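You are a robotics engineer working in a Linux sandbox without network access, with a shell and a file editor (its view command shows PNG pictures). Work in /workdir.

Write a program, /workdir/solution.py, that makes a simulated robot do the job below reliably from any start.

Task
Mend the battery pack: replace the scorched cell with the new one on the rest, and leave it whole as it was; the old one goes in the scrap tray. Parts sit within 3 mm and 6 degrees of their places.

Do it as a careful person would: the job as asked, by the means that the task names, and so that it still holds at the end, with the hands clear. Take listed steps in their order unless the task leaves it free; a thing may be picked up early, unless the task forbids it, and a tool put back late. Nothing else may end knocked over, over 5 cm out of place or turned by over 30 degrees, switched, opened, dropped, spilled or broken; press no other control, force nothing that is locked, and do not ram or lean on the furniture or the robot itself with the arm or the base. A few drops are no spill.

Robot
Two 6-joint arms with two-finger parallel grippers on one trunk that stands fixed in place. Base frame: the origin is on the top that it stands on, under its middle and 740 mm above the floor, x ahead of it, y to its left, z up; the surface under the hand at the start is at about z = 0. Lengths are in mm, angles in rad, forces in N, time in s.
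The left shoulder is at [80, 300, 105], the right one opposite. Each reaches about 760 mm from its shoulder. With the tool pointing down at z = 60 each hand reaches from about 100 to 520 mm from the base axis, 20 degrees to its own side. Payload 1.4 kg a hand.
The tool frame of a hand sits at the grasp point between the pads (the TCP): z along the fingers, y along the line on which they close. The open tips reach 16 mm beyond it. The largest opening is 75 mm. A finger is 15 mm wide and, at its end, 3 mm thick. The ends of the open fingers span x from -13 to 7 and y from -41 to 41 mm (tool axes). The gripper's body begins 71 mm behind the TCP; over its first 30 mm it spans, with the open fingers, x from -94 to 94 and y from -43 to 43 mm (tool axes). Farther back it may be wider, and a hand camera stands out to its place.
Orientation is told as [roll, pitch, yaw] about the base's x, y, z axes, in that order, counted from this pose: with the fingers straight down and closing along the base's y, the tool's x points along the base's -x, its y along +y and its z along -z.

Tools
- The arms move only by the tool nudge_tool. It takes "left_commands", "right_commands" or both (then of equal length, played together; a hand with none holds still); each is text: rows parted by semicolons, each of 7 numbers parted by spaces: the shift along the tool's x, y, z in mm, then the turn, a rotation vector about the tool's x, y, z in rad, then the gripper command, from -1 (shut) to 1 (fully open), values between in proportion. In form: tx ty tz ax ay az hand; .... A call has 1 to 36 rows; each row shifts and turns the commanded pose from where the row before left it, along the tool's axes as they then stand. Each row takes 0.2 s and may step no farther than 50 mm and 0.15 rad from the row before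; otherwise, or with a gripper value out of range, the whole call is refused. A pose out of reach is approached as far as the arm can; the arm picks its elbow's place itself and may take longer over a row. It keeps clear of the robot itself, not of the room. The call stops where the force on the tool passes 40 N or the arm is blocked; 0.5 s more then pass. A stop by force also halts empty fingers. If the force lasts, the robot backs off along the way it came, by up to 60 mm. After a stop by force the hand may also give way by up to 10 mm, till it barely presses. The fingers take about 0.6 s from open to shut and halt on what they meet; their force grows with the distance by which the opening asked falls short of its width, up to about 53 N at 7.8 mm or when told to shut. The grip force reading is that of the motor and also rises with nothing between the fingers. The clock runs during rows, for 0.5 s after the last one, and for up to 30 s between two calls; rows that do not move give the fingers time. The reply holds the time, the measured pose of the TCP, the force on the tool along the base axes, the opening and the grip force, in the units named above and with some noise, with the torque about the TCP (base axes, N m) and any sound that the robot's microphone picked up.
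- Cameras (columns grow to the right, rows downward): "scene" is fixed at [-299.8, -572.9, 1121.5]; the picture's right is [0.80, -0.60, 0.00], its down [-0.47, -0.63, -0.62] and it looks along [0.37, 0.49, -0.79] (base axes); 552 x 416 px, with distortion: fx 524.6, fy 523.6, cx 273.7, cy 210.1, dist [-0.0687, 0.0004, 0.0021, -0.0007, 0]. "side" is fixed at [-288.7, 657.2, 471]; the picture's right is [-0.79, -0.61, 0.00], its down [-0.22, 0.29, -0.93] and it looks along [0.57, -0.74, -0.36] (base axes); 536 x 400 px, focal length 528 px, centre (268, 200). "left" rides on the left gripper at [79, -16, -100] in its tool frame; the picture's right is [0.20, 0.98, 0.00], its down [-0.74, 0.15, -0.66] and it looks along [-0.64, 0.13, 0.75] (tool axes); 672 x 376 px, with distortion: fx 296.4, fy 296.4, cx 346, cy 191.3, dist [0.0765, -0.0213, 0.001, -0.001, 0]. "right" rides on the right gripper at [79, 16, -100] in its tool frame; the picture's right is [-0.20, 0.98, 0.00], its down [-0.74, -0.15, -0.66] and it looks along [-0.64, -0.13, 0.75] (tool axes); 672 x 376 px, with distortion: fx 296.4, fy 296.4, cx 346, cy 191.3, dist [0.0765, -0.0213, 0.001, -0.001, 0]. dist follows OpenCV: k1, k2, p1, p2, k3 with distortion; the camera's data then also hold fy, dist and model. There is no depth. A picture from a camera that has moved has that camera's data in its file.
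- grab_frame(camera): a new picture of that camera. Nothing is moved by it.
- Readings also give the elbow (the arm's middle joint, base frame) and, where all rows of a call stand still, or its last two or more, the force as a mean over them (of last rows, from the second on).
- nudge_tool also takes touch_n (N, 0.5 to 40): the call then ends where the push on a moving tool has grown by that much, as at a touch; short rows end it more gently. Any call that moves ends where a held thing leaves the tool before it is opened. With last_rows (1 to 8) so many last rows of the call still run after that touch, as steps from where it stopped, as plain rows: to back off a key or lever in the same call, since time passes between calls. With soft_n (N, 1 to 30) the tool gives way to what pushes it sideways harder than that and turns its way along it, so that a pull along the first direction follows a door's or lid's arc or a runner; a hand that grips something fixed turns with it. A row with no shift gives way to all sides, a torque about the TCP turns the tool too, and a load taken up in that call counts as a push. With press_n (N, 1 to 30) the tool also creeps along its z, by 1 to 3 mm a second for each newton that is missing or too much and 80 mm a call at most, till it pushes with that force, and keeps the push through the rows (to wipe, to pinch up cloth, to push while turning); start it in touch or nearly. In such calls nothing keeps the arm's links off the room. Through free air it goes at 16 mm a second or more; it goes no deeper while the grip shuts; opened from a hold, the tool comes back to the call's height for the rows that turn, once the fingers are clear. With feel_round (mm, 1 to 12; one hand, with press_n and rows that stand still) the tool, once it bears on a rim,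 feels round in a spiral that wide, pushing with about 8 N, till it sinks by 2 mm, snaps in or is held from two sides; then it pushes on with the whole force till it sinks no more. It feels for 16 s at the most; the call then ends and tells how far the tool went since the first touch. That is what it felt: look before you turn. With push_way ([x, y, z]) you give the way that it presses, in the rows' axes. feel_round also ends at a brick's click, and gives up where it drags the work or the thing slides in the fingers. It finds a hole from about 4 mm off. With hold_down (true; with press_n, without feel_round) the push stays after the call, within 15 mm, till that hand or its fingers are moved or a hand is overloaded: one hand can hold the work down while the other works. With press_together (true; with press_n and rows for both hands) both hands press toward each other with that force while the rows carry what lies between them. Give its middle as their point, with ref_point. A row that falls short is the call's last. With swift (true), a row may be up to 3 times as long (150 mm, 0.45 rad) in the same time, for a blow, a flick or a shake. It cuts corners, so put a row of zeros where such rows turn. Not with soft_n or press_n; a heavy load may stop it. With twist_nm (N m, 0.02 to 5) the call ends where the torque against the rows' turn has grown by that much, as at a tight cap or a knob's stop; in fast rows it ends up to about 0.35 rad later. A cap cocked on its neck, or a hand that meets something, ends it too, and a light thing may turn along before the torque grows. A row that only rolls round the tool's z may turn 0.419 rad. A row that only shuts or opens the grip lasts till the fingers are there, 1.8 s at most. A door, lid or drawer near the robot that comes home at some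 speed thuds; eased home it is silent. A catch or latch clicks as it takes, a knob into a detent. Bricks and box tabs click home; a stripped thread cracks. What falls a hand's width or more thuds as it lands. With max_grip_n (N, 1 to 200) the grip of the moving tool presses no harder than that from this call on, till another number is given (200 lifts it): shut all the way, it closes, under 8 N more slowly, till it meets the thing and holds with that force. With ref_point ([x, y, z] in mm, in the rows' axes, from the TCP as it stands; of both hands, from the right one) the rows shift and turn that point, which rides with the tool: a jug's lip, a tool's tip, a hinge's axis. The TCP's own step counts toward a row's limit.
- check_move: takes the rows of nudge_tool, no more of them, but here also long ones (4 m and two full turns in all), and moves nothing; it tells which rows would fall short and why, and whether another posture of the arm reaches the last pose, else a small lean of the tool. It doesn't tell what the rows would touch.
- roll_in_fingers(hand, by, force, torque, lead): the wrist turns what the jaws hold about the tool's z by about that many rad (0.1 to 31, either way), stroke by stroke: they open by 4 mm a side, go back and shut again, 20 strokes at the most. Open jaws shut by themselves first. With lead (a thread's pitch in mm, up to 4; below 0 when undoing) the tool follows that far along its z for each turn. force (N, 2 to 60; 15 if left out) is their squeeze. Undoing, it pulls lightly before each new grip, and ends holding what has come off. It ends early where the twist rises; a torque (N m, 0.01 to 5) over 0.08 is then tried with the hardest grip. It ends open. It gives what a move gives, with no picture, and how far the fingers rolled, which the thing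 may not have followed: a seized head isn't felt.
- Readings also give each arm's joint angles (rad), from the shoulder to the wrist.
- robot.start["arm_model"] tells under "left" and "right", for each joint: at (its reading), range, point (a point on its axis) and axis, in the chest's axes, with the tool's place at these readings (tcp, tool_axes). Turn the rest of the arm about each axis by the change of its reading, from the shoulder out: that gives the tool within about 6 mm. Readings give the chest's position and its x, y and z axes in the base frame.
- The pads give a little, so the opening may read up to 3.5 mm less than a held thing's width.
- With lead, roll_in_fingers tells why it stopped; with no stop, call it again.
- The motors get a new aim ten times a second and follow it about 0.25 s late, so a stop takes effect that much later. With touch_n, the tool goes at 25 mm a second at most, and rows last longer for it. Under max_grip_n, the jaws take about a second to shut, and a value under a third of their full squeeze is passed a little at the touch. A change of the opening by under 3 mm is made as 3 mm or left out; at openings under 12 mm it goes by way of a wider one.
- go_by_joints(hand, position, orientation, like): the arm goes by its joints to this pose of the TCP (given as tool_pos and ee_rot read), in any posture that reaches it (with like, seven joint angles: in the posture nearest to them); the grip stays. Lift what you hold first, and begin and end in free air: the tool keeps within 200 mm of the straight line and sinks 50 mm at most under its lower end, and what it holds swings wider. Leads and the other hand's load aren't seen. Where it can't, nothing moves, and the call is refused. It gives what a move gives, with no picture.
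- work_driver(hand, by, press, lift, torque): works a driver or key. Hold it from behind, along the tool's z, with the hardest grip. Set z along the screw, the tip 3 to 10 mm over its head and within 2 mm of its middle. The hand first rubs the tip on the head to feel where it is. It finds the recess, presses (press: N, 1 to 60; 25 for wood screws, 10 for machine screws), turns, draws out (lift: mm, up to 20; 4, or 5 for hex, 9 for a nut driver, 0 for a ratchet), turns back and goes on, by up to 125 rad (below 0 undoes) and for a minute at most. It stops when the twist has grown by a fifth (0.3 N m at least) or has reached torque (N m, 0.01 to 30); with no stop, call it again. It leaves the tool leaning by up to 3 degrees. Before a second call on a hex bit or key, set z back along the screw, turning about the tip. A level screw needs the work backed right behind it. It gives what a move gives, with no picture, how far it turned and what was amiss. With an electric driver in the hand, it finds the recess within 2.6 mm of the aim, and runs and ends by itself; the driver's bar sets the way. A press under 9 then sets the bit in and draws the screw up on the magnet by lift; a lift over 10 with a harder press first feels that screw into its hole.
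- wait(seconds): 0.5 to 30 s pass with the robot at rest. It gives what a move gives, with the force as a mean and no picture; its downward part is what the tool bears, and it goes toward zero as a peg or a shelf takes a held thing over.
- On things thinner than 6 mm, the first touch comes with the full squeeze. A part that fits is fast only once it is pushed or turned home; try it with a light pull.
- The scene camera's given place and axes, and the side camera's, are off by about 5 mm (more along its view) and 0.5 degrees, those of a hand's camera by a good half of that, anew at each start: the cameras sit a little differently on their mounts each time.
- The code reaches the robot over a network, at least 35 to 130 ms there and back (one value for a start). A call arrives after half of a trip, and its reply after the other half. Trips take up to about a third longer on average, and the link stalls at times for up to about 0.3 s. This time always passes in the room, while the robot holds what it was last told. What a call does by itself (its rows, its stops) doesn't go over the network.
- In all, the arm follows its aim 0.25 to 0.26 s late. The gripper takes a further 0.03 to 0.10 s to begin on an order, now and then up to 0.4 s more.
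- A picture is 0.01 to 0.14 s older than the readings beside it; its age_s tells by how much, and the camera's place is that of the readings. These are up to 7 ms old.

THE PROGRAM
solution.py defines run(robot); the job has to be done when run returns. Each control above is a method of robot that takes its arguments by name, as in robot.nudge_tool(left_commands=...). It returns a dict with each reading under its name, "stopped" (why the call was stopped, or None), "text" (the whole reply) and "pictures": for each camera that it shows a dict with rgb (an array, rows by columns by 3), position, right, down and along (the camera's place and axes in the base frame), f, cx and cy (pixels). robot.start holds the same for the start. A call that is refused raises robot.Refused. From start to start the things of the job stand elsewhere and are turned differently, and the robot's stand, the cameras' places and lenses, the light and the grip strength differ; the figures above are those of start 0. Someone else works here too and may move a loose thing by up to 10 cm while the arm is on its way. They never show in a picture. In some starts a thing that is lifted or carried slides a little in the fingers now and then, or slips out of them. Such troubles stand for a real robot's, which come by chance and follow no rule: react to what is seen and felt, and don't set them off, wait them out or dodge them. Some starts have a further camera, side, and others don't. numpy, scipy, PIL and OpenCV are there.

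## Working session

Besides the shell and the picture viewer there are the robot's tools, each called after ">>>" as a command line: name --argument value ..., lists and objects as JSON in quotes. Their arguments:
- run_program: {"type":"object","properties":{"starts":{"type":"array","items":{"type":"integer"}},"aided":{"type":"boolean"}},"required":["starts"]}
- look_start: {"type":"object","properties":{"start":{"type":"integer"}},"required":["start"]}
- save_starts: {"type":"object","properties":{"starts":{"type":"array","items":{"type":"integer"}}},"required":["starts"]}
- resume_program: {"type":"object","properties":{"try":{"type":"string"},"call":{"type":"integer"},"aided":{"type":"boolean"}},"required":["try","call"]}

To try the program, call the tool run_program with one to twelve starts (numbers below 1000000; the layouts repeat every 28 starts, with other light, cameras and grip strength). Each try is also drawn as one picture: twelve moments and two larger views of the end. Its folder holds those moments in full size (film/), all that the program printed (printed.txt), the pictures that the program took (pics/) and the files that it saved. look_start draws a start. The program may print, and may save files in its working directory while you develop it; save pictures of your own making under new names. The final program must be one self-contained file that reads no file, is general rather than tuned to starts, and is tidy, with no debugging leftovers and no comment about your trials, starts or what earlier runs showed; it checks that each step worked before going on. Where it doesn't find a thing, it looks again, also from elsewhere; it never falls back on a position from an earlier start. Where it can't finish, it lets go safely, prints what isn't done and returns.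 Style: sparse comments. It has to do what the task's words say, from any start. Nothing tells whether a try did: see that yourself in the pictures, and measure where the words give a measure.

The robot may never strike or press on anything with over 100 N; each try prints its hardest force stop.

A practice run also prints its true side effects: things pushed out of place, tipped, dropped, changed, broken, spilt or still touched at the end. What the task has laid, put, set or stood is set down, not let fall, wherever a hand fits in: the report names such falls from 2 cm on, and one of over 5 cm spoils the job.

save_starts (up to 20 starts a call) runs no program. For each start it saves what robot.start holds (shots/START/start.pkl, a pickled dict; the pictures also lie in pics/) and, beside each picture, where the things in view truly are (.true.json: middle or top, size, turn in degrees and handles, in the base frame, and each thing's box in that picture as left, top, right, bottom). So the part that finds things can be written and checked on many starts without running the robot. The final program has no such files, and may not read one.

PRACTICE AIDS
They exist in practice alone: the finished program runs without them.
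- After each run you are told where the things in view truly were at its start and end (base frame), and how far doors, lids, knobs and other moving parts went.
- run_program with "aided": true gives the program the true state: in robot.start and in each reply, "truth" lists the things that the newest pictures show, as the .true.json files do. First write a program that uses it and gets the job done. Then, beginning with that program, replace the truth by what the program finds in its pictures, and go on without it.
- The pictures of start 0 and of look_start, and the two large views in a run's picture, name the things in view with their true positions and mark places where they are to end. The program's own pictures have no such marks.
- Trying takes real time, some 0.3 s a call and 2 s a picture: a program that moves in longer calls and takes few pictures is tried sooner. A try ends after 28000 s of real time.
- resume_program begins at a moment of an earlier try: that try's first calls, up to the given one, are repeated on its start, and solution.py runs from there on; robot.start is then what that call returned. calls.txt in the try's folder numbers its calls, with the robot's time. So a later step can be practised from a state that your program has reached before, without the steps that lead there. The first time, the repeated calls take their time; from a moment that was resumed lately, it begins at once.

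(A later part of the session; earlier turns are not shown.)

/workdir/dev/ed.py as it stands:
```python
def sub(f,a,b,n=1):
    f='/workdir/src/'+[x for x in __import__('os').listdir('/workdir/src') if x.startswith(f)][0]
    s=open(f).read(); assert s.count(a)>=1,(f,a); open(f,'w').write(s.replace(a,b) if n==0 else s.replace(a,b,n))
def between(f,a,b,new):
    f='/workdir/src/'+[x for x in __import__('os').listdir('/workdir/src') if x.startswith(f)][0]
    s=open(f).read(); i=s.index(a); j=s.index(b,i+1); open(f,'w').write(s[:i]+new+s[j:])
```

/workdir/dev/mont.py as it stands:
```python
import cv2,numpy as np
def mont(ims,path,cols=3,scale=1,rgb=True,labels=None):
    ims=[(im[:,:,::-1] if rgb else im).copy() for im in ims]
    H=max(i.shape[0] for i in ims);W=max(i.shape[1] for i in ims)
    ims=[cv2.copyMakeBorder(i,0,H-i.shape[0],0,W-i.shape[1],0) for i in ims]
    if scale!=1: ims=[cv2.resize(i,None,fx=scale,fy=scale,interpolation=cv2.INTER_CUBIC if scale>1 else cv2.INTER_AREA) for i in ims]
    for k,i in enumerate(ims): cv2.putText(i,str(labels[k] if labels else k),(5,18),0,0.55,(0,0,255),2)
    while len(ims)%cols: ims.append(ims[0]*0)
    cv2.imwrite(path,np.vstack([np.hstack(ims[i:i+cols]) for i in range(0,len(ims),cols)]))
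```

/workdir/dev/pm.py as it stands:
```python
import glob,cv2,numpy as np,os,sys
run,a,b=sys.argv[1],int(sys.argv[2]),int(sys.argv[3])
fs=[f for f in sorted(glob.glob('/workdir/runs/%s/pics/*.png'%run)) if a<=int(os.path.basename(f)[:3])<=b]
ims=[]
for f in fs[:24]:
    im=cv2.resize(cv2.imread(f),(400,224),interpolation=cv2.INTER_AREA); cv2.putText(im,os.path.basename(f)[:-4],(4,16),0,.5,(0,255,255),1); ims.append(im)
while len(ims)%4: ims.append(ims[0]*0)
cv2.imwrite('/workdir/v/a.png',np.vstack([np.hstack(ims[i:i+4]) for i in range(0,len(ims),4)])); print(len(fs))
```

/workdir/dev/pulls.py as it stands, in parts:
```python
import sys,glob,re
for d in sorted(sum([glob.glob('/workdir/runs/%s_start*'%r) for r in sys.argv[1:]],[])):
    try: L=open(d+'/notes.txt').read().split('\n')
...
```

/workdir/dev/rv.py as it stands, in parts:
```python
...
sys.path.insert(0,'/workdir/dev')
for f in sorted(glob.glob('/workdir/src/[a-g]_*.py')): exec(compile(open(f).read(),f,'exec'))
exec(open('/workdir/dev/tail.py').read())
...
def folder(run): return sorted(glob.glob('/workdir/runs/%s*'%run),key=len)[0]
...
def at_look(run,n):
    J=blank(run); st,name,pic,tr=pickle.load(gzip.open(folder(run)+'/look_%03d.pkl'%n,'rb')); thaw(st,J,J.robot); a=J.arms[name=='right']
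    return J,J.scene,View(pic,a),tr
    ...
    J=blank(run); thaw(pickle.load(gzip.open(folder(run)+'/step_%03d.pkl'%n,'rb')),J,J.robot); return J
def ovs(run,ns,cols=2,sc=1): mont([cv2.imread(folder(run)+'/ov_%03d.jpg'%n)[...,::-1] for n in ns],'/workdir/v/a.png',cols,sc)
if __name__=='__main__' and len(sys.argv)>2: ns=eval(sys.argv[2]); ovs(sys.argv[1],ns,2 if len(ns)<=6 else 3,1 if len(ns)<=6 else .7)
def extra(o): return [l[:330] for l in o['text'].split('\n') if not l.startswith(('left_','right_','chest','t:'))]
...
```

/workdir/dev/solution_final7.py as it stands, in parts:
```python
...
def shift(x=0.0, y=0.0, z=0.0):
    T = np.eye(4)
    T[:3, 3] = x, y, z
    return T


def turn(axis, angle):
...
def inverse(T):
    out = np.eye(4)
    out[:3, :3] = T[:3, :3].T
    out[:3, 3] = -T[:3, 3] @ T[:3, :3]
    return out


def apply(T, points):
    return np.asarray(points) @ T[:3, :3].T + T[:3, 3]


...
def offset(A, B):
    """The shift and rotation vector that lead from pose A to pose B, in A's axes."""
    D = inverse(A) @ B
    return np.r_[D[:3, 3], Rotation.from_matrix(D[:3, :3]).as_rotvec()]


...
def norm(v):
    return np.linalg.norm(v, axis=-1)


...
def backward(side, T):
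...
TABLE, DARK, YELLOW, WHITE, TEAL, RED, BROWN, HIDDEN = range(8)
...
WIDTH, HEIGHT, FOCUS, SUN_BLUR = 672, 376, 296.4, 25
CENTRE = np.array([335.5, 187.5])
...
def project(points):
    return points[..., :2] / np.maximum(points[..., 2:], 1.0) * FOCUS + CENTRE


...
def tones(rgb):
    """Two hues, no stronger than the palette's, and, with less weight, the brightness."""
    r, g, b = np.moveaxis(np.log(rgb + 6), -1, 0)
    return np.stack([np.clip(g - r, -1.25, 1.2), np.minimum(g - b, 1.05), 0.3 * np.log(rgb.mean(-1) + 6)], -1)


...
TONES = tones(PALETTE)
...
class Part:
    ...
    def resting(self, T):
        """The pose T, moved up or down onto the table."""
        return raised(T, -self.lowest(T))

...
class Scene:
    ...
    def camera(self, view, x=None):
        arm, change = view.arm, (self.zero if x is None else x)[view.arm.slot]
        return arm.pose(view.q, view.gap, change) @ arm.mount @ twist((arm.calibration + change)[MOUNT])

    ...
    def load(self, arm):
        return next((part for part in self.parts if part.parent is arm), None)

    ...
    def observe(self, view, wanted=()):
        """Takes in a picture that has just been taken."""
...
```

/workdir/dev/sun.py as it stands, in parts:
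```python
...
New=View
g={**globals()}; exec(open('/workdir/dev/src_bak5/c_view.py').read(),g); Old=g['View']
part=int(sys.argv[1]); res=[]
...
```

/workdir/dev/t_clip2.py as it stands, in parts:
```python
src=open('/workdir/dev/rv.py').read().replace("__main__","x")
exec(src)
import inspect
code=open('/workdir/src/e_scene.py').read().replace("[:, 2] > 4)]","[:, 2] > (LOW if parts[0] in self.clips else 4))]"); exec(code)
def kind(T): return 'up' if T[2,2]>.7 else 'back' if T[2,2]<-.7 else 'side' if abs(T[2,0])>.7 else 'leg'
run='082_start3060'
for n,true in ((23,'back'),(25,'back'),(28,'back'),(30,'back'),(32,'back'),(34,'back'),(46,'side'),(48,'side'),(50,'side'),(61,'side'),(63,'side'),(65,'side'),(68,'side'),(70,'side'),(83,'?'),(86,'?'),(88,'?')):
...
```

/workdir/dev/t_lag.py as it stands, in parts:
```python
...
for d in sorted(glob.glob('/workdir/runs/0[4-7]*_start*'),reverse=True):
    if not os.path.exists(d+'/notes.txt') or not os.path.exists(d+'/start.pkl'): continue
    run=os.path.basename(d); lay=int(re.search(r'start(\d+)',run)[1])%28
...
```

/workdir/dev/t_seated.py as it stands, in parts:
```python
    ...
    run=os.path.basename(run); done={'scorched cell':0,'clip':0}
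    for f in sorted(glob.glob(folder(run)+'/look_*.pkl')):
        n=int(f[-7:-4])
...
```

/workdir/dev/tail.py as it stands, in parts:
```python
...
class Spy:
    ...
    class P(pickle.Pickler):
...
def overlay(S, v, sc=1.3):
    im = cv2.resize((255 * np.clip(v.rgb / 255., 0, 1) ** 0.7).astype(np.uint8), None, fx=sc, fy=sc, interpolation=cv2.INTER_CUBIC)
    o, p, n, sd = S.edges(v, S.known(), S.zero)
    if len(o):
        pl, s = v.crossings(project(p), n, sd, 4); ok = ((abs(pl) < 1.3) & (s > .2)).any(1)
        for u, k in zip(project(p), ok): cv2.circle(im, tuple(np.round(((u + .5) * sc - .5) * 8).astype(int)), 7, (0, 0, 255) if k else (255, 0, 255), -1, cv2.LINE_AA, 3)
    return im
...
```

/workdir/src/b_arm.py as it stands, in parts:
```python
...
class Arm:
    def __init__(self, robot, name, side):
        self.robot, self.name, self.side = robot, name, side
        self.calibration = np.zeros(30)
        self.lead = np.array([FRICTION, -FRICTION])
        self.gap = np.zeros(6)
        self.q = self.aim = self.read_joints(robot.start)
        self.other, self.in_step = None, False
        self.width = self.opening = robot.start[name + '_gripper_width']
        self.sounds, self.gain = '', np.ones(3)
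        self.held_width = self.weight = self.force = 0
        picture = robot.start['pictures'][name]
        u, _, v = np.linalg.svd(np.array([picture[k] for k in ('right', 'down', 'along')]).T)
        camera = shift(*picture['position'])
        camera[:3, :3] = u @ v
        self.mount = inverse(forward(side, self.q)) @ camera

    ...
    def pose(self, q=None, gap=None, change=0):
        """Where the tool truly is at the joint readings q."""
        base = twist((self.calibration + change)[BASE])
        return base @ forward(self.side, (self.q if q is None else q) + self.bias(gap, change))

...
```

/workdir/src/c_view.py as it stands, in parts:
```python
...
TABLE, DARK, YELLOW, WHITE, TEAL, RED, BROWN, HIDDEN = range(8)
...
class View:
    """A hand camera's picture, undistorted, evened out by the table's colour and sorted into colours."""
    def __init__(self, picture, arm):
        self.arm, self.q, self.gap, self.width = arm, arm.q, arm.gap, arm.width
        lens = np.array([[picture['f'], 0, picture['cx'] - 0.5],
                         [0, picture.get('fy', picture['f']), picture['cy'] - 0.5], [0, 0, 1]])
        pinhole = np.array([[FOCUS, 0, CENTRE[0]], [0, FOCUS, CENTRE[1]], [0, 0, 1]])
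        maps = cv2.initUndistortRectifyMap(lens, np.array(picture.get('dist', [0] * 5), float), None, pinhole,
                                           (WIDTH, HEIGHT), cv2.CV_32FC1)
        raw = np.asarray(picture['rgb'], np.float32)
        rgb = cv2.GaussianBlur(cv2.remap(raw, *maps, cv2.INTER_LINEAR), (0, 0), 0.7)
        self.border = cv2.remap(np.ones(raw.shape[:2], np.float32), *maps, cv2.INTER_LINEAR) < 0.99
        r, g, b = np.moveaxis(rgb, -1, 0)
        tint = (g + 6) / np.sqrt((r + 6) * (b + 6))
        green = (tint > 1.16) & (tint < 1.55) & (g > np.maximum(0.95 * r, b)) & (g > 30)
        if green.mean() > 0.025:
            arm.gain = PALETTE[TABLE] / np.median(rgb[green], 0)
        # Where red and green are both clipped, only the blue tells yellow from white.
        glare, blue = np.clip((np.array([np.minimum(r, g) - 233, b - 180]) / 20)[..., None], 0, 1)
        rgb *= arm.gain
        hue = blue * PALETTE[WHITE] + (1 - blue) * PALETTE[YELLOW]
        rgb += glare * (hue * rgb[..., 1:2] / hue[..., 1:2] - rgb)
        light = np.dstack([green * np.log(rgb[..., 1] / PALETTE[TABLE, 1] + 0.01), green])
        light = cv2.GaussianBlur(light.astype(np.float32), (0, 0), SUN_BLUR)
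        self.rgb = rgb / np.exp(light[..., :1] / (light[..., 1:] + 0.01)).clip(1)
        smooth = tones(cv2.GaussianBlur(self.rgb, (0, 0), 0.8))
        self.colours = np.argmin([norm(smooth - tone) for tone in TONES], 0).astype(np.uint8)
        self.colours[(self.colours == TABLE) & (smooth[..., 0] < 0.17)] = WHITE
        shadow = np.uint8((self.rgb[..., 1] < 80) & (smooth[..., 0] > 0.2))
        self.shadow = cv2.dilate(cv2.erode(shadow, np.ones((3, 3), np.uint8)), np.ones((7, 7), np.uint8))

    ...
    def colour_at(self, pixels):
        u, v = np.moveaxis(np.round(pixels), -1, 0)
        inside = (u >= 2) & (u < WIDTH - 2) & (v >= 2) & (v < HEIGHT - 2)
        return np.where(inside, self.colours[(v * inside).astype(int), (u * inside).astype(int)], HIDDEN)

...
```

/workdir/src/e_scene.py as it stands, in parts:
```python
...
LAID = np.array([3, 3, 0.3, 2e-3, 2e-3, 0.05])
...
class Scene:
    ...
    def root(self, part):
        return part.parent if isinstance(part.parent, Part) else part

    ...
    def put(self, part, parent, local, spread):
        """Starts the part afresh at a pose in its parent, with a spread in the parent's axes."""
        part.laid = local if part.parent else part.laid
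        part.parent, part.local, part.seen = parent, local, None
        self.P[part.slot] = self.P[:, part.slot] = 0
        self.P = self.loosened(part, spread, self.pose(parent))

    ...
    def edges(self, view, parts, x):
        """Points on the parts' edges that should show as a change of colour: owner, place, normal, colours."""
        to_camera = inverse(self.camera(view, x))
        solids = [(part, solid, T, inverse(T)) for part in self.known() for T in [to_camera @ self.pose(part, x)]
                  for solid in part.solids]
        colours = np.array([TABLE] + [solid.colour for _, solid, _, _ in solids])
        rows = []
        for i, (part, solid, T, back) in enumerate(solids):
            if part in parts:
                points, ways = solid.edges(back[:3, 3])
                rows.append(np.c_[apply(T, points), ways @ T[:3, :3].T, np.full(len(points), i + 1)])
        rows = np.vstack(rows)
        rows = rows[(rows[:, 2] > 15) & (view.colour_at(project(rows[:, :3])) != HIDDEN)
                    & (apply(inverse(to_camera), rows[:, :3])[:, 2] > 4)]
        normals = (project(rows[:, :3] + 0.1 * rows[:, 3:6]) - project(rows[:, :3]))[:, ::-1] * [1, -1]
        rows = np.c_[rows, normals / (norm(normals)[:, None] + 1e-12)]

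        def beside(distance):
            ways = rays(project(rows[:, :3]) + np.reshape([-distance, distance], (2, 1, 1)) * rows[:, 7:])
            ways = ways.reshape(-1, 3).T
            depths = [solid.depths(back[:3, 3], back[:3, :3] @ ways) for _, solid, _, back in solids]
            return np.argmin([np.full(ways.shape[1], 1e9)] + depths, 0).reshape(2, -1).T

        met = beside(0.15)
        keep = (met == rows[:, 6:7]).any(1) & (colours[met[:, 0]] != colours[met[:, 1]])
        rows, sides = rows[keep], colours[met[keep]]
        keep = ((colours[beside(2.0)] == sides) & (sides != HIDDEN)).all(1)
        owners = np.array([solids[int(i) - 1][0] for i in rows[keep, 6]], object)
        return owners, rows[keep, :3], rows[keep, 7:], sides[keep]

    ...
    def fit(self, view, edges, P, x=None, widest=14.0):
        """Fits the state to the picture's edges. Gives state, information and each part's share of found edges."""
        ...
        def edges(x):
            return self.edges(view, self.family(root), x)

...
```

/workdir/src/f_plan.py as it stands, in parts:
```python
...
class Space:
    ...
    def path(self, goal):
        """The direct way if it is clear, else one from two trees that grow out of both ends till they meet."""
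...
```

```bash
cd /workdir && cat > dev/t_clip3.py <<'E'
exec(open('/workdir/dev/rv.py').read().replace("__main__","x"))
run='082_start3060'
print('TONES',TONES[[TABLE,YELLOW,WHITE]])
for n in (23,28,32,61):
    st,name,pic,tr=pickle.load(gzip.open(folder(run)+'/look_%03d.pkl'%n,'rb'))
    J,S,v,tr=at_look(run,n); S.observe(v,[S.clips[0]]); c=S.clips[0]
    u=project(apply(inverse(S.camera(v)),S.pose(c)[:3,3])); x,y=int(u[0]),int(u[1])
    lens = np.array([[pic['f'], 0, pic['cx'] - 0.5],[0, pic['fy'], pic['cy'] - 0.5], [0, 0, 1]]); pin=np.array([[FOCUS, 0, CENTRE[0]], [0, FOCUS, CENTRE[1]], [0, 0, 1]])
    maps = cv2.initUndistortRectifyMap(lens, np.array(pic['dist'], float), None, pin,(WIDTH, HEIGHT), cv2.CV_32FC1)
    raw=cv2.GaussianBlur(cv2.remap(np.float32(pic['rgb']),*maps,1),(0,0),.7)
    sl=np.s_[y-45:y+45,x-55:x+55]; R=raw[sl].reshape(-1,3); N=v.rgb[sl].reshape(-1,3); C=v.colours[sl].ravel()
    print(n,'gain',v.arm.gain,'table raw',np.median(R[C==TABLE],0))
    for name,m in (('white bright',(C==WHITE)&(R[:,0]>225)),('yellow bright',(C==YELLOW)&(R[:,0]>225)),('yellow',(C==YELLOW)&(R[:,0]<=225))):
        if m.any(): print('   ',name,m.sum(),np.percentile(R[m],[20,50,80],axis=0).round().tolist(),'->',np.median(N[m],0).round(),tones(np.median(N[m],0)))
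E
python3 dev/t_clip3.py
```

```text
TONES [[ 0.31  0.31  1.4 ]
 [-0.24  0.92  1.5 ]
 [-0.02  0.03  1.59]]
23 gain [1.27 1.54 1.48] table raw [134.37 146.04 107.74]
    yellow bright 23 [[225.0, 190.0, 87.0], [225.0, 194.0, 90.0], [226.0, 198.0, 98.0]] -> [172. 181.  83.] [0.05 0.74 1.51]
    yellow 1796 [[142.0, 96.0, 40.0], [217.0, 173.0, 71.0], [222.0, 190.0, 88.0]] -> [163. 161.  64.] [-0.01  0.86  1.47]
28 gain [1.14 1.39 1.35] table raw [77.26 85.57 62.18]
    white bright 40 [[227.0, 210.0, 115.0], [229.0, 212.0, 118.0], [230.0, 214.0, 120.0]] -> [234. 264. 141.] [0.12 0.61 1.62]
    yellow bright 697 [[228.0, 191.0, 83.0], [230.0, 199.0, 92.0], [231.0, 203.0, 99.0]] -> [213. 223. 102.] [0.04 0.75 1.57]
    yellow 990 [[130.0, 90.0, 35.0], [160.0, 116.0, 47.0], [192.0, 148.0, 59.0]] -> [163. 146.  56.] [-0.11  0.89  1.46]
32 gain [0.97 1.19 1.17] table raw [148.56 160.95 119.5 ]
    white bright 19 [[232.0, 215.0, 116.0], [236.0, 220.0, 118.0], [243.0, 225.0, 119.0]] -> [204. 234. 123.] [0.13 0.63 1.58]
    yellow bright 603 [[237.0, 189.0, 64.0], [246.0, 207.0, 84.0], [249.0, 215.0, 93.0]] -> [172. 179.  71.] [0.04 0.87 1.5 ]
    yellow 978 [[156.0, 112.0, 30.0], [186.0, 143.0, 40.0], [211.0, 162.0, 53.0]] -> [135. 126.  36.] [-0.07  1.05  1.4 ]
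61 gain [1.05 1.28 1.24] table raw [134.   146.28 105.75]
    white bright 249 [[238.0, 221.0, 120.0], [246.0, 229.0, 127.0], [250.0, 233.0, 134.0]] -> [183. 207. 113.] [0.12 0.59 1.55]
    yellow bright 276 [[231.0, 184.0, 63.0], [240.0, 202.0, 88.0], [248.0, 219.0, 106.0]] -> [200. 202.  86.] [0.01 0.81 1.54]
    yellow 1013 [[83.0, 63.0, 23.0], [155.0, 124.0, 50.0], [193.0, 154.0, 65.0]] -> [133. 133.  53.] [-0.01  0.85  1.42]
```

```bash
cd /workdir && python3 - <<'E'
exec(open('/workdir/dev/ed.py').read())
sub('e', """        rows = np.vstack(rows)
        rows = rows[(rows[:, 2] > 15) & (view.colour_at(project(rows[:, :3])) != HIDDEN)
                    & (apply(inverse(to_camera), rows[:, :3])[:, 2] > 4)]
""", """        rows = np.vstack(rows)
        # Edges at the table are blurred by shadow, but a toppled clip has too few others.
        lowest = -5 if parts[0] in self.clips and self.pose(parts[0])[2, 2] < 0.7 else 4
        rows = rows[(rows[:, 2] > 15) & (view.colour_at(project(rows[:, :3])) != HIDDEN)
                    & (apply(inverse(to_camera), rows[:, :3])[:, 2] > lowest)]
""")
E
cat > dev/t_clip4.py <<'E'
exec(open('/workdir/dev/rv.py').read().replace("__main__","x"))
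import json
def kind(T): return 'up' if T[2,2]>.7 else 'back' if T[2,2]<-.7 else 'side' if abs(T[2,0])>.7 else 'leg'
for version in ('/workdir/dev/src_bak13','/workdir/src'):
    exec(open(version+'/e_scene.py').read()); exec(open(version+'/c_view.py').read())
    J,S,v,tr=at_look('082_start3060',34); c=S.clips[0]; a=J.arms[1]; out=[]
    S.put(c,None,c.resting(shift(220,-260,0)@turn(Z,.4)),LAID)
    for n in (289,292,295,297,299,301,303,305,309,311,314,316,318,320,322,326,328,330,332):
        pic=json.load(open('/workdir/runs/079_start3060/pics/%d_right.json'%n)); pic['rgb']=cv2.imread('/workdir/runs/079_start3060/pics/%d_right.png'%n)[...,::-1]
        T=shift(*pic['position']); u,_,w=np.linalg.svd(np.array([pic[k] for k in ('right','down','along')]).T); T[:3,:3]=u@w
        a.q=backward(a.side,T@inverse(a.mount)); a.gap=np.zeros(6); a.width=63
        v=View(pic,a); S.observe(v,[c]); P=S.pose(c)
        q=S.fit(v,lambda x:S.edges(v,[c],x),S.P)[2].get(None,0)
        out.append('%d:%s'%(n,'%s(%.0f,%.0f)%.2f'%(kind(P),*P[:2,3],q) if c.seen is v else 'MISS'))
    print(version,' '.join(out))
E
python3 dev/t_clip4.py
```

```text
/workdir/dev/src_bak13 289:up(255,-370)0.93 292:back(275,-302)0.73 295:MISS 297:back(275,-303)0.68 299:MISS 301:back(275,-303)0.68 303:up(275,-308)0.76 305:back(274,-305)0.65 309:MISS 311:back(274,-305)0.58 314:back(274,-305)0.62 316:up(271,-306)0.82 318:up(274,-301)0.81 320:MISS 322:back(273,-302)0.81 326:MISS 328:back(277,-299)0.75 330:MISS 332:back(277,-297)0.63
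/workdir/src 289:up(255,-370)0.93 292:back(275,-302)0.75 295:back(271,-303)0.59 297:back(272,-303)0.78 299:back(272,-303)0.63 301:back(273,-303)0.86 303:up(274,-306)0.76 305:back(271,-305)0.86 309:MISS 311:back(272,-305)0.71 314:back(270,-305)0.76 316:MISS 318:up(271,-306)0.77 320:back(268,-305)0.77 322:back(268,-305)0.80 326:MISS 328:back(268,-304)0.79 330:back(269,-304)0.72 332:back(268,-304)0.74
```

```bash
cd /workdir && python3 - <<'E'
exec(open('/workdir/dev/ed.py').read())
sub('c', """        # Where red and green are both clipped, only the blue tells yellow from white.
        glare, blue = np.clip((np.array([np.minimum(r, g) - 233, b - 180]) / 20)[..., None], 0, 1)
""", """        # Where red and green both near their limit, only the blue tells yellow from white.
        limit = np.where((r > g) & (b < 0.62 * g), 180, 233)
        glare, blue = np.clip((np.array([np.minimum(r, g) - limit, b - 180]) / 20)[..., None], 0, 1)
""")
E
python3 dev/t_clip4.py | tail -1
cat > dev/reg_glare.py <<'E'
exec(open('/workdir/dev/rv.py').read().replace("__main__","x"))
import re
def kind(T): return 'up' if T[2,2]>.7 else 'back' if T[2,2]<-.7 else 'side' if abs(T[2,0])>.7 else 'leg'
CODE={v:[compile(open(v+f).read(),f,'exec') for f in ('/c_view.py','/e_scene.py')] for v in ('/workdir/dev/src_bak13','/workdir/src')}
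part,t0=int(sys.argv[1]),time.time(); rows=[]
jobs=[(os.path.basename(d),f) for r in ('053','054','063','067','071','077','082') for d in sorted(glob.glob('/workdir/runs/%s_start*'%r)) for f in sorted(glob.glob(d+'/look_*.pkl'))]
np.random.default_rng(1).shuffle(jobs)
for run,f in jobs[part::2]:
    if time.time()-t0>500: break
    n=int(f[-7:-4]); st,name,pic,tr=pickle.load(gzip.open(f,'rb')); r,g,b=np.moveaxis(np.float32(pic['rgb']),-1,0)
    m=re.search(r'^ *%d +\S+ +look \w (\w+)'%n,open(folder(run)+'/notes.txt').read(),re.M)
    if not m or m[1] not in ('pack','clip') or ((g>185)&(g<245)&(r>g)&(b<.62*g)).sum()<60: continue
    res=[]
    for v in CODE:
        for c in CODE[v]: exec(c)
        J,S,view,tr=at_look(run,n)
        if S.shell.local is None: break
        want=S.shell if m[1]=='pack' else min([c for c in S.clips if c.parent is not S.shell] or S.clips,key=lambda c:norm((S.pose(c)-view.arm.pose())[:3,3]))
        S.observe(view,[S.root(want)])
        res.append([(c.seen is view,inverse(view.arm.pose())@S.pose(c),S.fit(view,lambda x:S.edges(view,[c],x),S.P)[2].get(None,0)) for c in S.clips]+[(S.shell.seen is view,inverse(view.arm.pose())@S.pose(S.shell),0)])
    if len(res)==2:
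        for i,(a,b) in enumerate(zip(*res)):
            if a[0] or b[0]: rows.append((run,n,i,a[0],b[0],a[2],b[2],norm(offset(a[1],b[1])[:3]),norm(a[1][:3,3])))
pickle.dump(rows,open('/tmp/reg%d.pkl'%part,'wb'))
E
(OMP_NUM_THREADS=1 python3 dev/reg_glare.py 0 & OMP_NUM_THREADS=1 python3 dev/reg_glare.py 1; wait); python3 - <<'E'
import pickle,numpy as np
R=pickle.load(open('/tmp/reg0.pkl','rb'))+pickle.load(open('/tmp/reg1.pkl','rb'))
for name,rows in (('clips',[r for r in R if r[2]<2]),('pack',[r for r in R if r[2]==2])):
    A=np.array([r[3:] for r in rows],float); both=(A[:,0]*A[:,1])>0; near=both&(A[:,5]<120)
    print(name,len(A),'lost',int((A[:,0]>A[:,1]).sum()),'gained',int((A[:,0]<A[:,1]).sum()),'quality',A[:,2].mean().round(3),A[:,3].mean().round(3),'shift near',np.percentile(A[near,4],[50,90,99,100]).round(2))
print([r for r in R if r[3]>r[4] and r[8]<200]); print([r for r in R if r[7]>1.5 and r[8]<150])
E
```

```text
/workdir/src 289:up(254,-371)0.73 292:back(275,-302)0.86 295:back(274,-302)0.79 297:back(274,-301)0.85 299:back(274,-302)0.82 301:back(274,-302)0.82 303:back(273,-304)0.74 305:back(273,-304)0.80 309:back(273,-303)0.72 311:back(274,-303)1.00 314:back(273,-304)0.80 316:back(273,-303)0.60 318:back(273,-303)0.73 320:back(274,-302)0.73 322:back(274,-302)0.87 326:MISS 328:back(274,-302)0.98 330:back(274,-302)0.93 332:back(274,-302)0.93Traceback (most recent call last):
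  File "/workdir/dev/reg_glare.py", line 20, in <module>
    res.append([(c.seen is view,inverse(view.arm.pose())@S.pose(c),S.fit(view,lambda x:S.edges(view,[c],x),S.P)[2].get(None,0)) for c in S.clips]+[(S.shell.seen is view,inverse(view.arm.pose())@S.pose(S.shell),0)])
                                                         ~~~~~~^^^
  File "/e_scene.py", line 85, in pose
ValueError: matmul: Input operand 1 does not have enough dimensions (has 0, gufunc core with signature (n?,k),(k,m?)->(n?,m?) requires 1)
Traceback (most recent call last):
  File "/workdir/dev/reg_glare.py", line 20, in <module>
    res.append([(c.seen is view,inverse(view.arm.pose())@S.pose(c),S.fit(view,lambda x:S.edges(view,[c],x),S.P)[2].get(None,0)) for c in S.clips]+[(S.shell.seen is view,inverse(view.arm.pose())@S.pose(S.shell),0)])
                                                         ~~~~~~^^^
ValueError: matmul: Input operand 1 does not have enough dimensions (has 0, gufunc core with signature (n?,k),(k,m?)->(n?,m?) requires 1)
Traceback (most recent call last):
  File "<stdin>", line 2, in <module>
FileNotFoundError: [Errno 2] No such file or directory: '/tmp/reg0.pkl'
```

```bash
cd /workdir && sed -i "s/,'077','082')/,'077')/; s/t0>500/t0>330/" dev/reg_glare.py && cat > dev/reg_show.py <<'E'
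import pickle,numpy as np
R=pickle.load(open('/tmp/reg0.pkl','rb'))+pickle.load(open('/tmp/reg1.pkl','rb'))
for name,rows in (('clips',[r for r in R if r[2]<2]),('pack',[r for r in R if r[2]==2])):
    A=np.array([r[3:] for r in rows],float); both=(A[:,0]*A[:,1])>0; near=both&(A[:,5]<120)
    print(name,len(A),'lost',int((A[:,0]>A[:,1]).sum()),'gained',int((A[:,0]<A[:,1]).sum()),'quality',A[:,2].mean().round(3),A[:,3].mean().round(3),'shift near',np.percentile(A[near,4],[50,90,99,100]).round(2))
f=lambda rows:[(r[0],r[1],r[2],round(r[5],2),round(r[6],2),round(r[7],1),round(r[8])) for r in rows]
print('lost',f([r for r in R if r[3]>r[4] and r[8]<200])); print('gained',f([r for r in R if r[3]<r[4] and r[8]<200])); print('moved',f([r for r in R if r[7]>1.5 and r[8]<150])); print('worse',f([r for r in R if r[5]-r[6]>.2 and r[8]<150]))
E
(OMP_NUM_THREADS=1 python3 dev/reg_glare.py 0 & OMP_NUM_THREADS=1 python3 dev/reg_glare.py 1; wait); python3 dev/reg_show.py
```

```text
clips 702 lost 2 gained 10 quality 0.899 0.909 shift near [0.06 0.64 2.28 6.36]
pack 528 lost 0 gained 0 quality 0.0 0.0 shift near [0.03 0.22 0.81 1.15]
lost [('063_start5025', 312, 1, np.float64(0.64), np.float64(0.47), np.float64(1.1), 61)]
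gained [('063_start5009', 32, 1, np.float64(0.89), np.float64(0.75), np.float64(0.7), 107), ('063_start5025', 285, 1, np.float64(0.27), np.float64(0.75), np.float64(4.3), 88), ('063_start4025', 54, 1, np.float64(0.43), np.float64(0.92), np.float64(0.5), 33), ('063_start5025', 277, 1, np.float64(0.31), np.float64(0.66), np.float64(5.0), 96), ('063_start5025', 289, 1, np.float64(0.22), np.float64(0.66), np.float64(4.7), 96), ('063_start5025', 281, 1, np.float64(0.26), np.float64(0.61), np.float64(4.9), 97), ('063_start5025', 247, 1, np.float64(0.03), np.float64(0.67), np.float64(62.6), 52), ('063_start5025', 253, 1, np.float64(0.02), np.float64(0.73), np.float64(63.6), 118), ('063_start5025', 251, 1, np.float64(0.02), np.float64(0.89), np.float64(63.0), 124)]
moved [('063_start5025', 283, 1, np.float64(0.64), np.float64(0.65), np.float64(1.6), 120), ('053_start3021', 97, 0, np.float64(1.0), np.float64(1.0), np.float64(2.0), 117), ('063_start5025', 285, 1, np.float64(0.27), np.float64(0.75), np.float64(4.3), 88), ('063_start5025', 277, 1, np.float64(0.31), np.float64(0.66), np.float64(5.0), 96), ('063_start5009', 39, 0, np.float64(1.0), np.float64(0.81), np.float64(1.8), 136), ('063_start5025', 289, 1, np.float64(0.22), np.float64(0.66), np.float64(4.7), 96), ('063_start5025', 281, 1, np.float64(0.26), np.float64(0.61), np.float64(4.9), 97), ('063_start5025', 247, 1, np.float64(0.03), np.float64(0.67), np.float64(62.6), 52), ('063_start5025', 295, 1, np.float64(0.67), np.float64(0.84), np.float64(6.4), 38), ('063_start5025', 372, 1, np.float64(0.87), np.float64(0.83), np.float64(1.5), 136), ('063_start5025', 293, 1, np.float64(0.76), np.float64(0.62), np.float64(3.1), 91), ('063_start5025', 253, 1, np.float64(0.02), np.float64(0.73), np.float64(63.6), 118), ('063_start4025',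 278, 1, np.float64(0.91), np.float64(0.94), np.float64(1.8), 78), ('063_start5025', 251, 1, np.float64(0.02), np.float64(0.89), np.float64(63.0), 124), ('063_start5025', 279, 1, np.float64(0.63), np.float64(0.57), np.float64(1.5), 119), ('063_start5009', 71, 1, np.float64(0.95), np.float64(0.97), np.float64(1.9), 52), ('063_start4009', 41, 1, np.float64(0.92), np.float64(0.94), np.float64(1.7), 120), ('063_start5025', 274, 1, np.float64(0.63), np.float64(0.7), np.float64(5.1), 101), ('063_start5025', 287, 1, np.float64(0.59), np.float64(0.67), np.float64(1.7), 119)]
worse [('053_start3014', 244, 0, np.float64(0.87), np.float64(0.66), np.float64(0.8), 87), ('063_start5009', 41, 0, np.float64(0.96), np.float64(0.75), np.float64(0.1), 118), ('063_start5009', 62, 0, np.float64(0.95), np.float64(0.73), np.float64(0.0), 118)]
```

```bash
cd /workdir && cat > dev/t_clip5.py <<'E'
exec(open('/workdir/dev/rv.py').read().replace("__main__","x"))
CODE={v:[compile(open(v+f).read(),f,'exec') for f in ('/c_view.py','/e_scene.py')] for v in ('/workdir/dev/src_bak13','/workdir/src')}
ims=[]
for run,n,i in (('063_start5009',71,1),('063_start4025',278,1),('063_start4009',41,1),('063_start5009',41,0),('063_start5025',312,1),('053_start3014',244,0)):
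    box=None
    for ver in CODE:
        for c in CODE[ver]: exec(c)
        J,S,v,tr=at_look(run,n); c=S.clips[i]; S.observe(v,[S.root(c)])
        u=project(apply(inverse(S.camera(v)),S.pose(c)[:3,3])); box=box or (int(np.clip(u[0]-80,0,512)),int(np.clip(u[1]-60,0,256))); x,y=box
        im=overlay(S,v,2.7)[int(y*2.7):int(y*2.7)+320,int(x*2.7):int(x*2.7)+430].copy(); cv2.putText(im,'%s %d %s'%(run[-4:],n,ver[-3:]),(4,20),0,.6,(255,255,0),2); ims.append(im)
cv2.imwrite('/workdir/v/a.png',np.vstack([np.hstack(ims[i:i+4]) for i in range(0,12,4)])[...,::-1])
E
python3 dev/t_clip5.py
```

```text
(no output)
```

View /workdir/v/a.png

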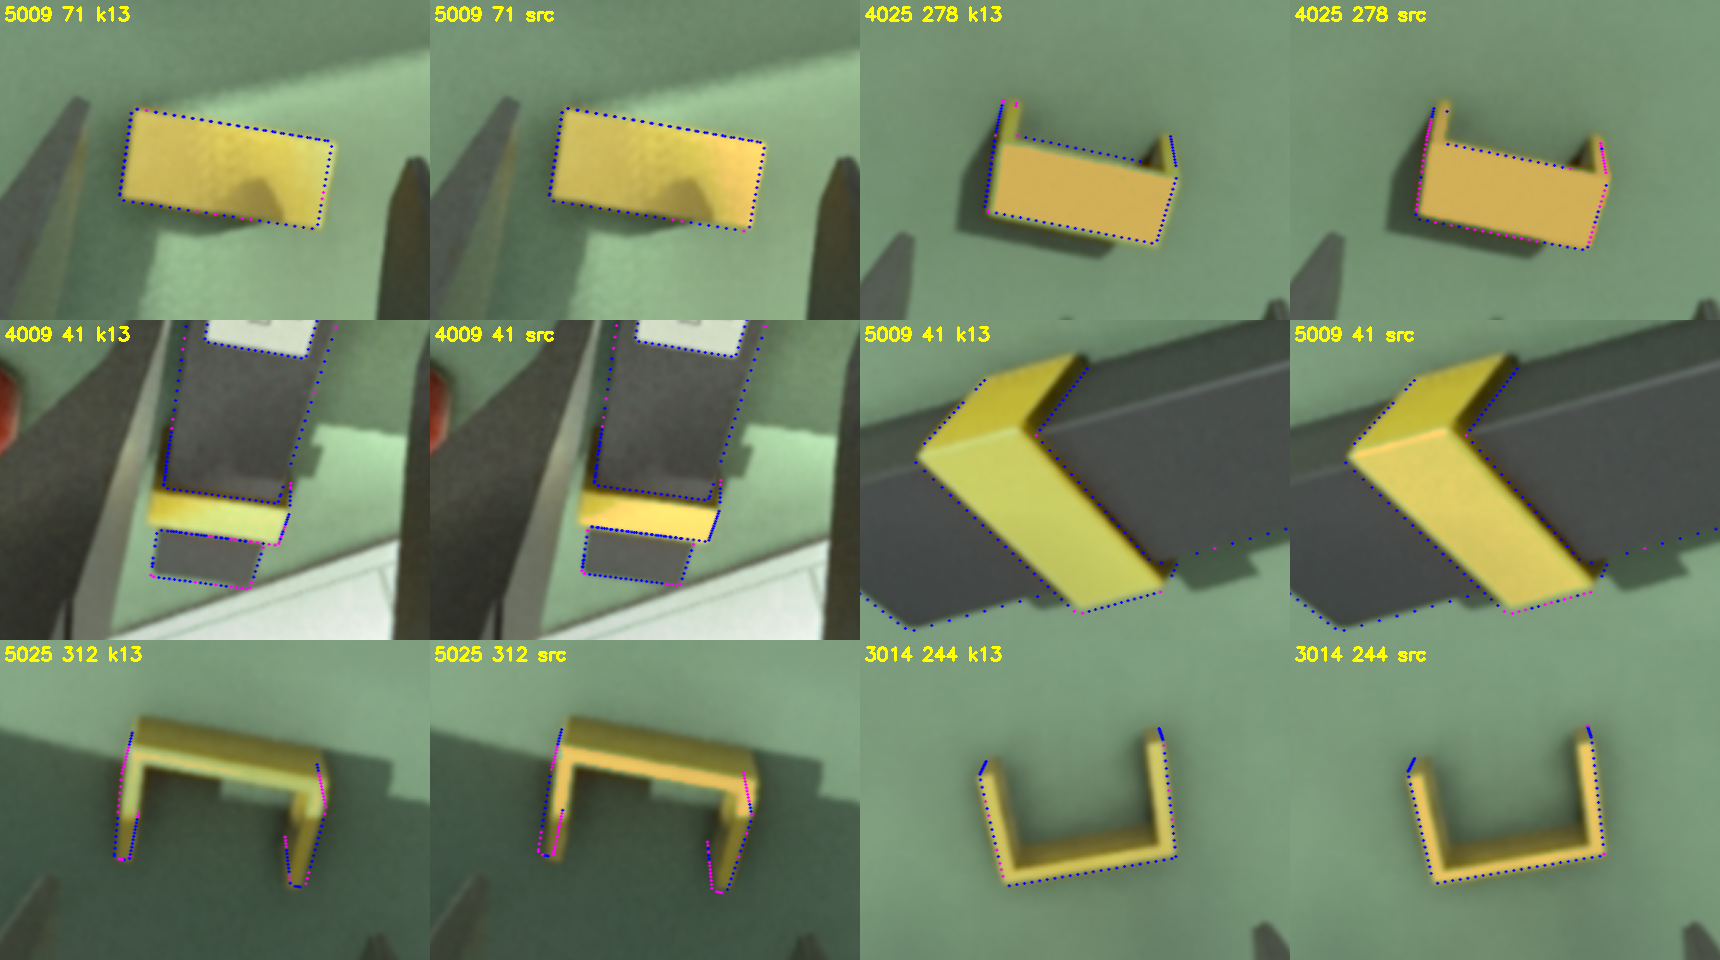

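```bash
cd /workdir && python3 - <<'E'
import glob,re,os
for d in sorted(sum([glob.glob('/workdir/runs/%s_start*'%r) for r in ('053','054','063','067','071','077')],[])):
    if not os.path.exists(d+'/notes.txt'): continue
    L=open(d+'/notes.txt').read().split('\n'); on=False; out=[]
    for l in L:
        if 'STEP' in l: on='new cell' in l
        if not on: continue
        if 'press_in' in l: out.append('IN')
        if 'hold_down' in l and 'new cell' in l: out.append('PRESS')
        if 'pull_out' in l: out.append('PULL')
        m=re.search(r'push \w (-\d+)',l)
        if m and int(m[1])<-3: last=m[1]; out.append(last)
        if ' ! ' in l and 'REACH' not in l: out.append('<'+l.split(' ! ')[1].replace('nudge_tool None','').strip()[:40]+'>')
        if 'misfit' in l: v=[float(x) for x in re.findall(r'-?\d+\.?\d*',l.split('misfit')[1])]; out.append('z(%.1f,%.1f)'%(v[2],v[5]))
    print(d[-13:],' '.join(out))
E
python3 dev/pm.py 079_start3066 236 292
```

```text
053_start3007 <nudge_tool stopped in row 6 (left hand):> IN -10 -18 -24 -30 z(0.3,-0.1)
053_start3011 IN -10 -18 -24 -30 z(-0.5,-0.1)
053_start3014 IN -10 -18 -24 -30 z(0.5,-1.0)
053_start3016 IN -10 -18 -24 -30 z(-0.2,-0.2)
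053_start3017 IN -10 -18 -24 -30 z(0.9,-0.0)
053_start3021 IN -10 -18 -24 -30 z(0.6,0.6)
054_start3007 IN -10 -18 -24 -30 z(0.3,-0.1)
054_start3014 IN -10 -18 -24 -30 z(1.7,-1.7)
054_start3021 IN -10 -18 -24 -30 z(-0.1,-0.3)
063_start4009 IN -10 -18 -24 -30 z(11.4,-0.3) PRESS -35 z(11.2,-1.1) PRESS -35 z(10.4,-0.4) PRESS -35 z(10.9,-1.5) PRESS <nudge_tool stopped in row 6 (left hand):> PRESS -35 z(-1.0,-1.2)
063_start4025 IN -10 -18 -24 -30 z(-0.5,-0.3)
063_start5009 IN -10 -18 -24 -30 z(0.7,-0.2)
063_start5012 IN -10 -18 -24 -30 z(0.2,-0.0)
063_start5013 IN -10 -18 -24 -30 z(-0.8,-0.2)
063_start5015 <nudge_tool stopped in row 7 (right hand)> IN -10 -18 -24 -30 z(0.2,-0.9)
063_start5018 IN -10 -18 -24 -30 z(-0.5,-0.5)
063_start5022 IN -10 -18 -24 -30 z(0.9,0.1)
063_start5025 IN -10 -18 -24 -30 z(-0.9,-0.4)
063_start5032 IN -10 -18 -24 -30 z(0.9,0.3)
063_start5052 IN -10 -18 -24 -30 z(2.4,-0.5)
063_start5054 IN -10 -18 -24 -30 z(-0.3,-0.4)
067_start6022 IN -10 -18 -24 -30 z(-0.3,-0.6)
067_start6023 IN -10 -18 -24 -30 z(-0.1,-1.3)
067_start6025 IN -10 -18 -24 -30 z(-0.6,-0.9)
067_start6027 IN -10 -18 -24 -30 z(-0.2,-0.5)
067_start6028 IN -10 -18 -24 -30 z(0.7,-0.4)
067_start6029 IN -10 -18 -24 -30 z(0.2,0.4)
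067_start6033 IN -10 -18 -24 -30 z(-0.7,-0.2)
067_start6034 IN -10 -18 -24 -30 z(-0.4,-0.4)
067_start6036 IN -10 -18 -24 -30 z(-0.1,0.8)
067_start6039 IN -10 -18 -24 -30 z(-0.7,-0.8)
067_start6041 IN -10 -18 -24 -30 z(-1.2,10.9) PRESS -35 z(-1.0,11.1) PRESS -35 z(-0.2,13.1) PULL -35 IN -10 -18 -24 -30 z(-0.6,-0.1)
067_start6045 IN -10 -18 -24 -30 z(-0.5,0.2)
071_start3036 IN -10 -18 -24 -30 z(0.3,0.4)
071_start3041 IN -10 -18 -24 -30 z(-0.2,12.8) PRESS -35 z(0.1,12.8) PULL -35 IN -10 -18 -24 -30 z(0.2,0.2)
071_start6052 IN -10 -18 -24 -30 z(0.4,0.1)
071_start6057 IN -10 -18 -24 -30 z(-0.1,-0.0)
077_start6060 IN -10 -18 -24 -30 z(0.0,12.3) PRESS -35 z(0.1,12.3) PRESS -35 z(0.5,0.3)
077_start6063 IN -10 -18 -24 -30 z(0.3,0.2)
077_start6067 IN -10 -18 -24 -30 z(0.2,0.3)
077_start6071 IN -10 -18 -24 -30 z(0.2,-0.1)
13
```

View /workdir/v/a.png

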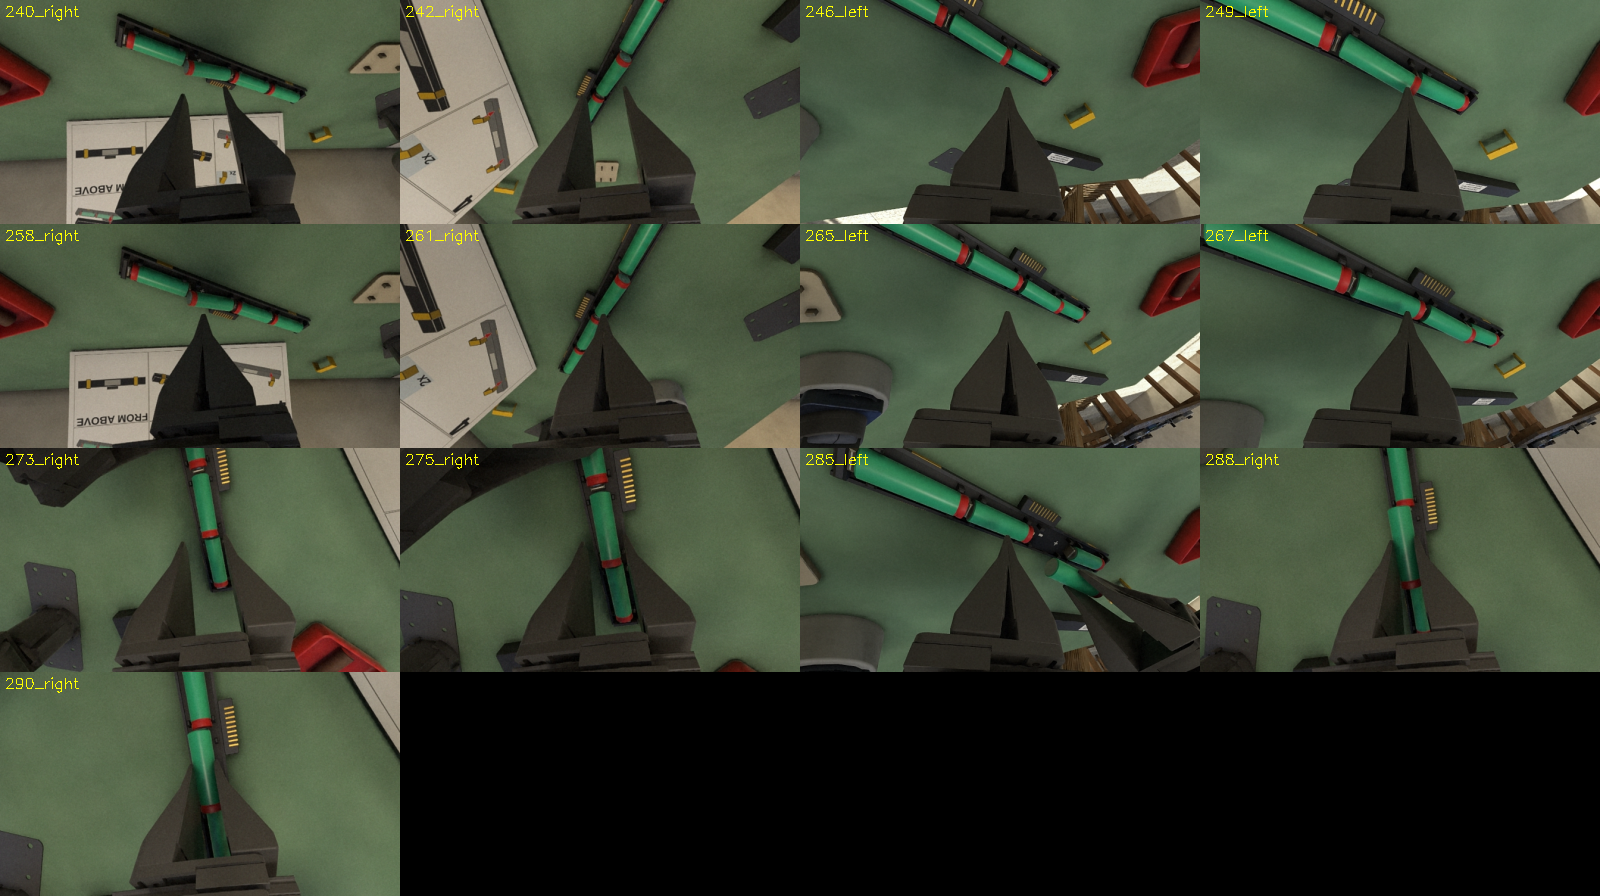

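```bash
cd /workdir && python3 - <<'E'
import glob,cv2,numpy as np,os
ims=[]
for n in (307,311,143):
    f=glob.glob('/workdir/runs/079_start3066/pics/%03d_*.png'%n)[0]
    im=cv2.imread(f); im=(255*(im/255.)**0.6).astype(np.uint8)[0:200,120:560]; im=cv2.resize(im,None,fx=3,fy=3,interpolation=cv2.INTER_CUBIC); cv2.putText(im,os.path.basename(f),(4,20),0,.6,(0,255,255),2); ims.append(im)
cv2.imwrite('/workdir/v/b.png',np.vstack(ims))
E
cat > solution.py <<'E'
def run(robot):
    for cam in ('right', 'left'):
        r = robot.grab_frame(camera=cam)
        print([(t['name'], {k: v for k, v in t.items() if k in ('centre', 'yaw', 'tilt')}) for t in r.get('truth', []) if 'cell' in t['name'] or 'shell' in t['name']])
E
```

```text
(no output)
```

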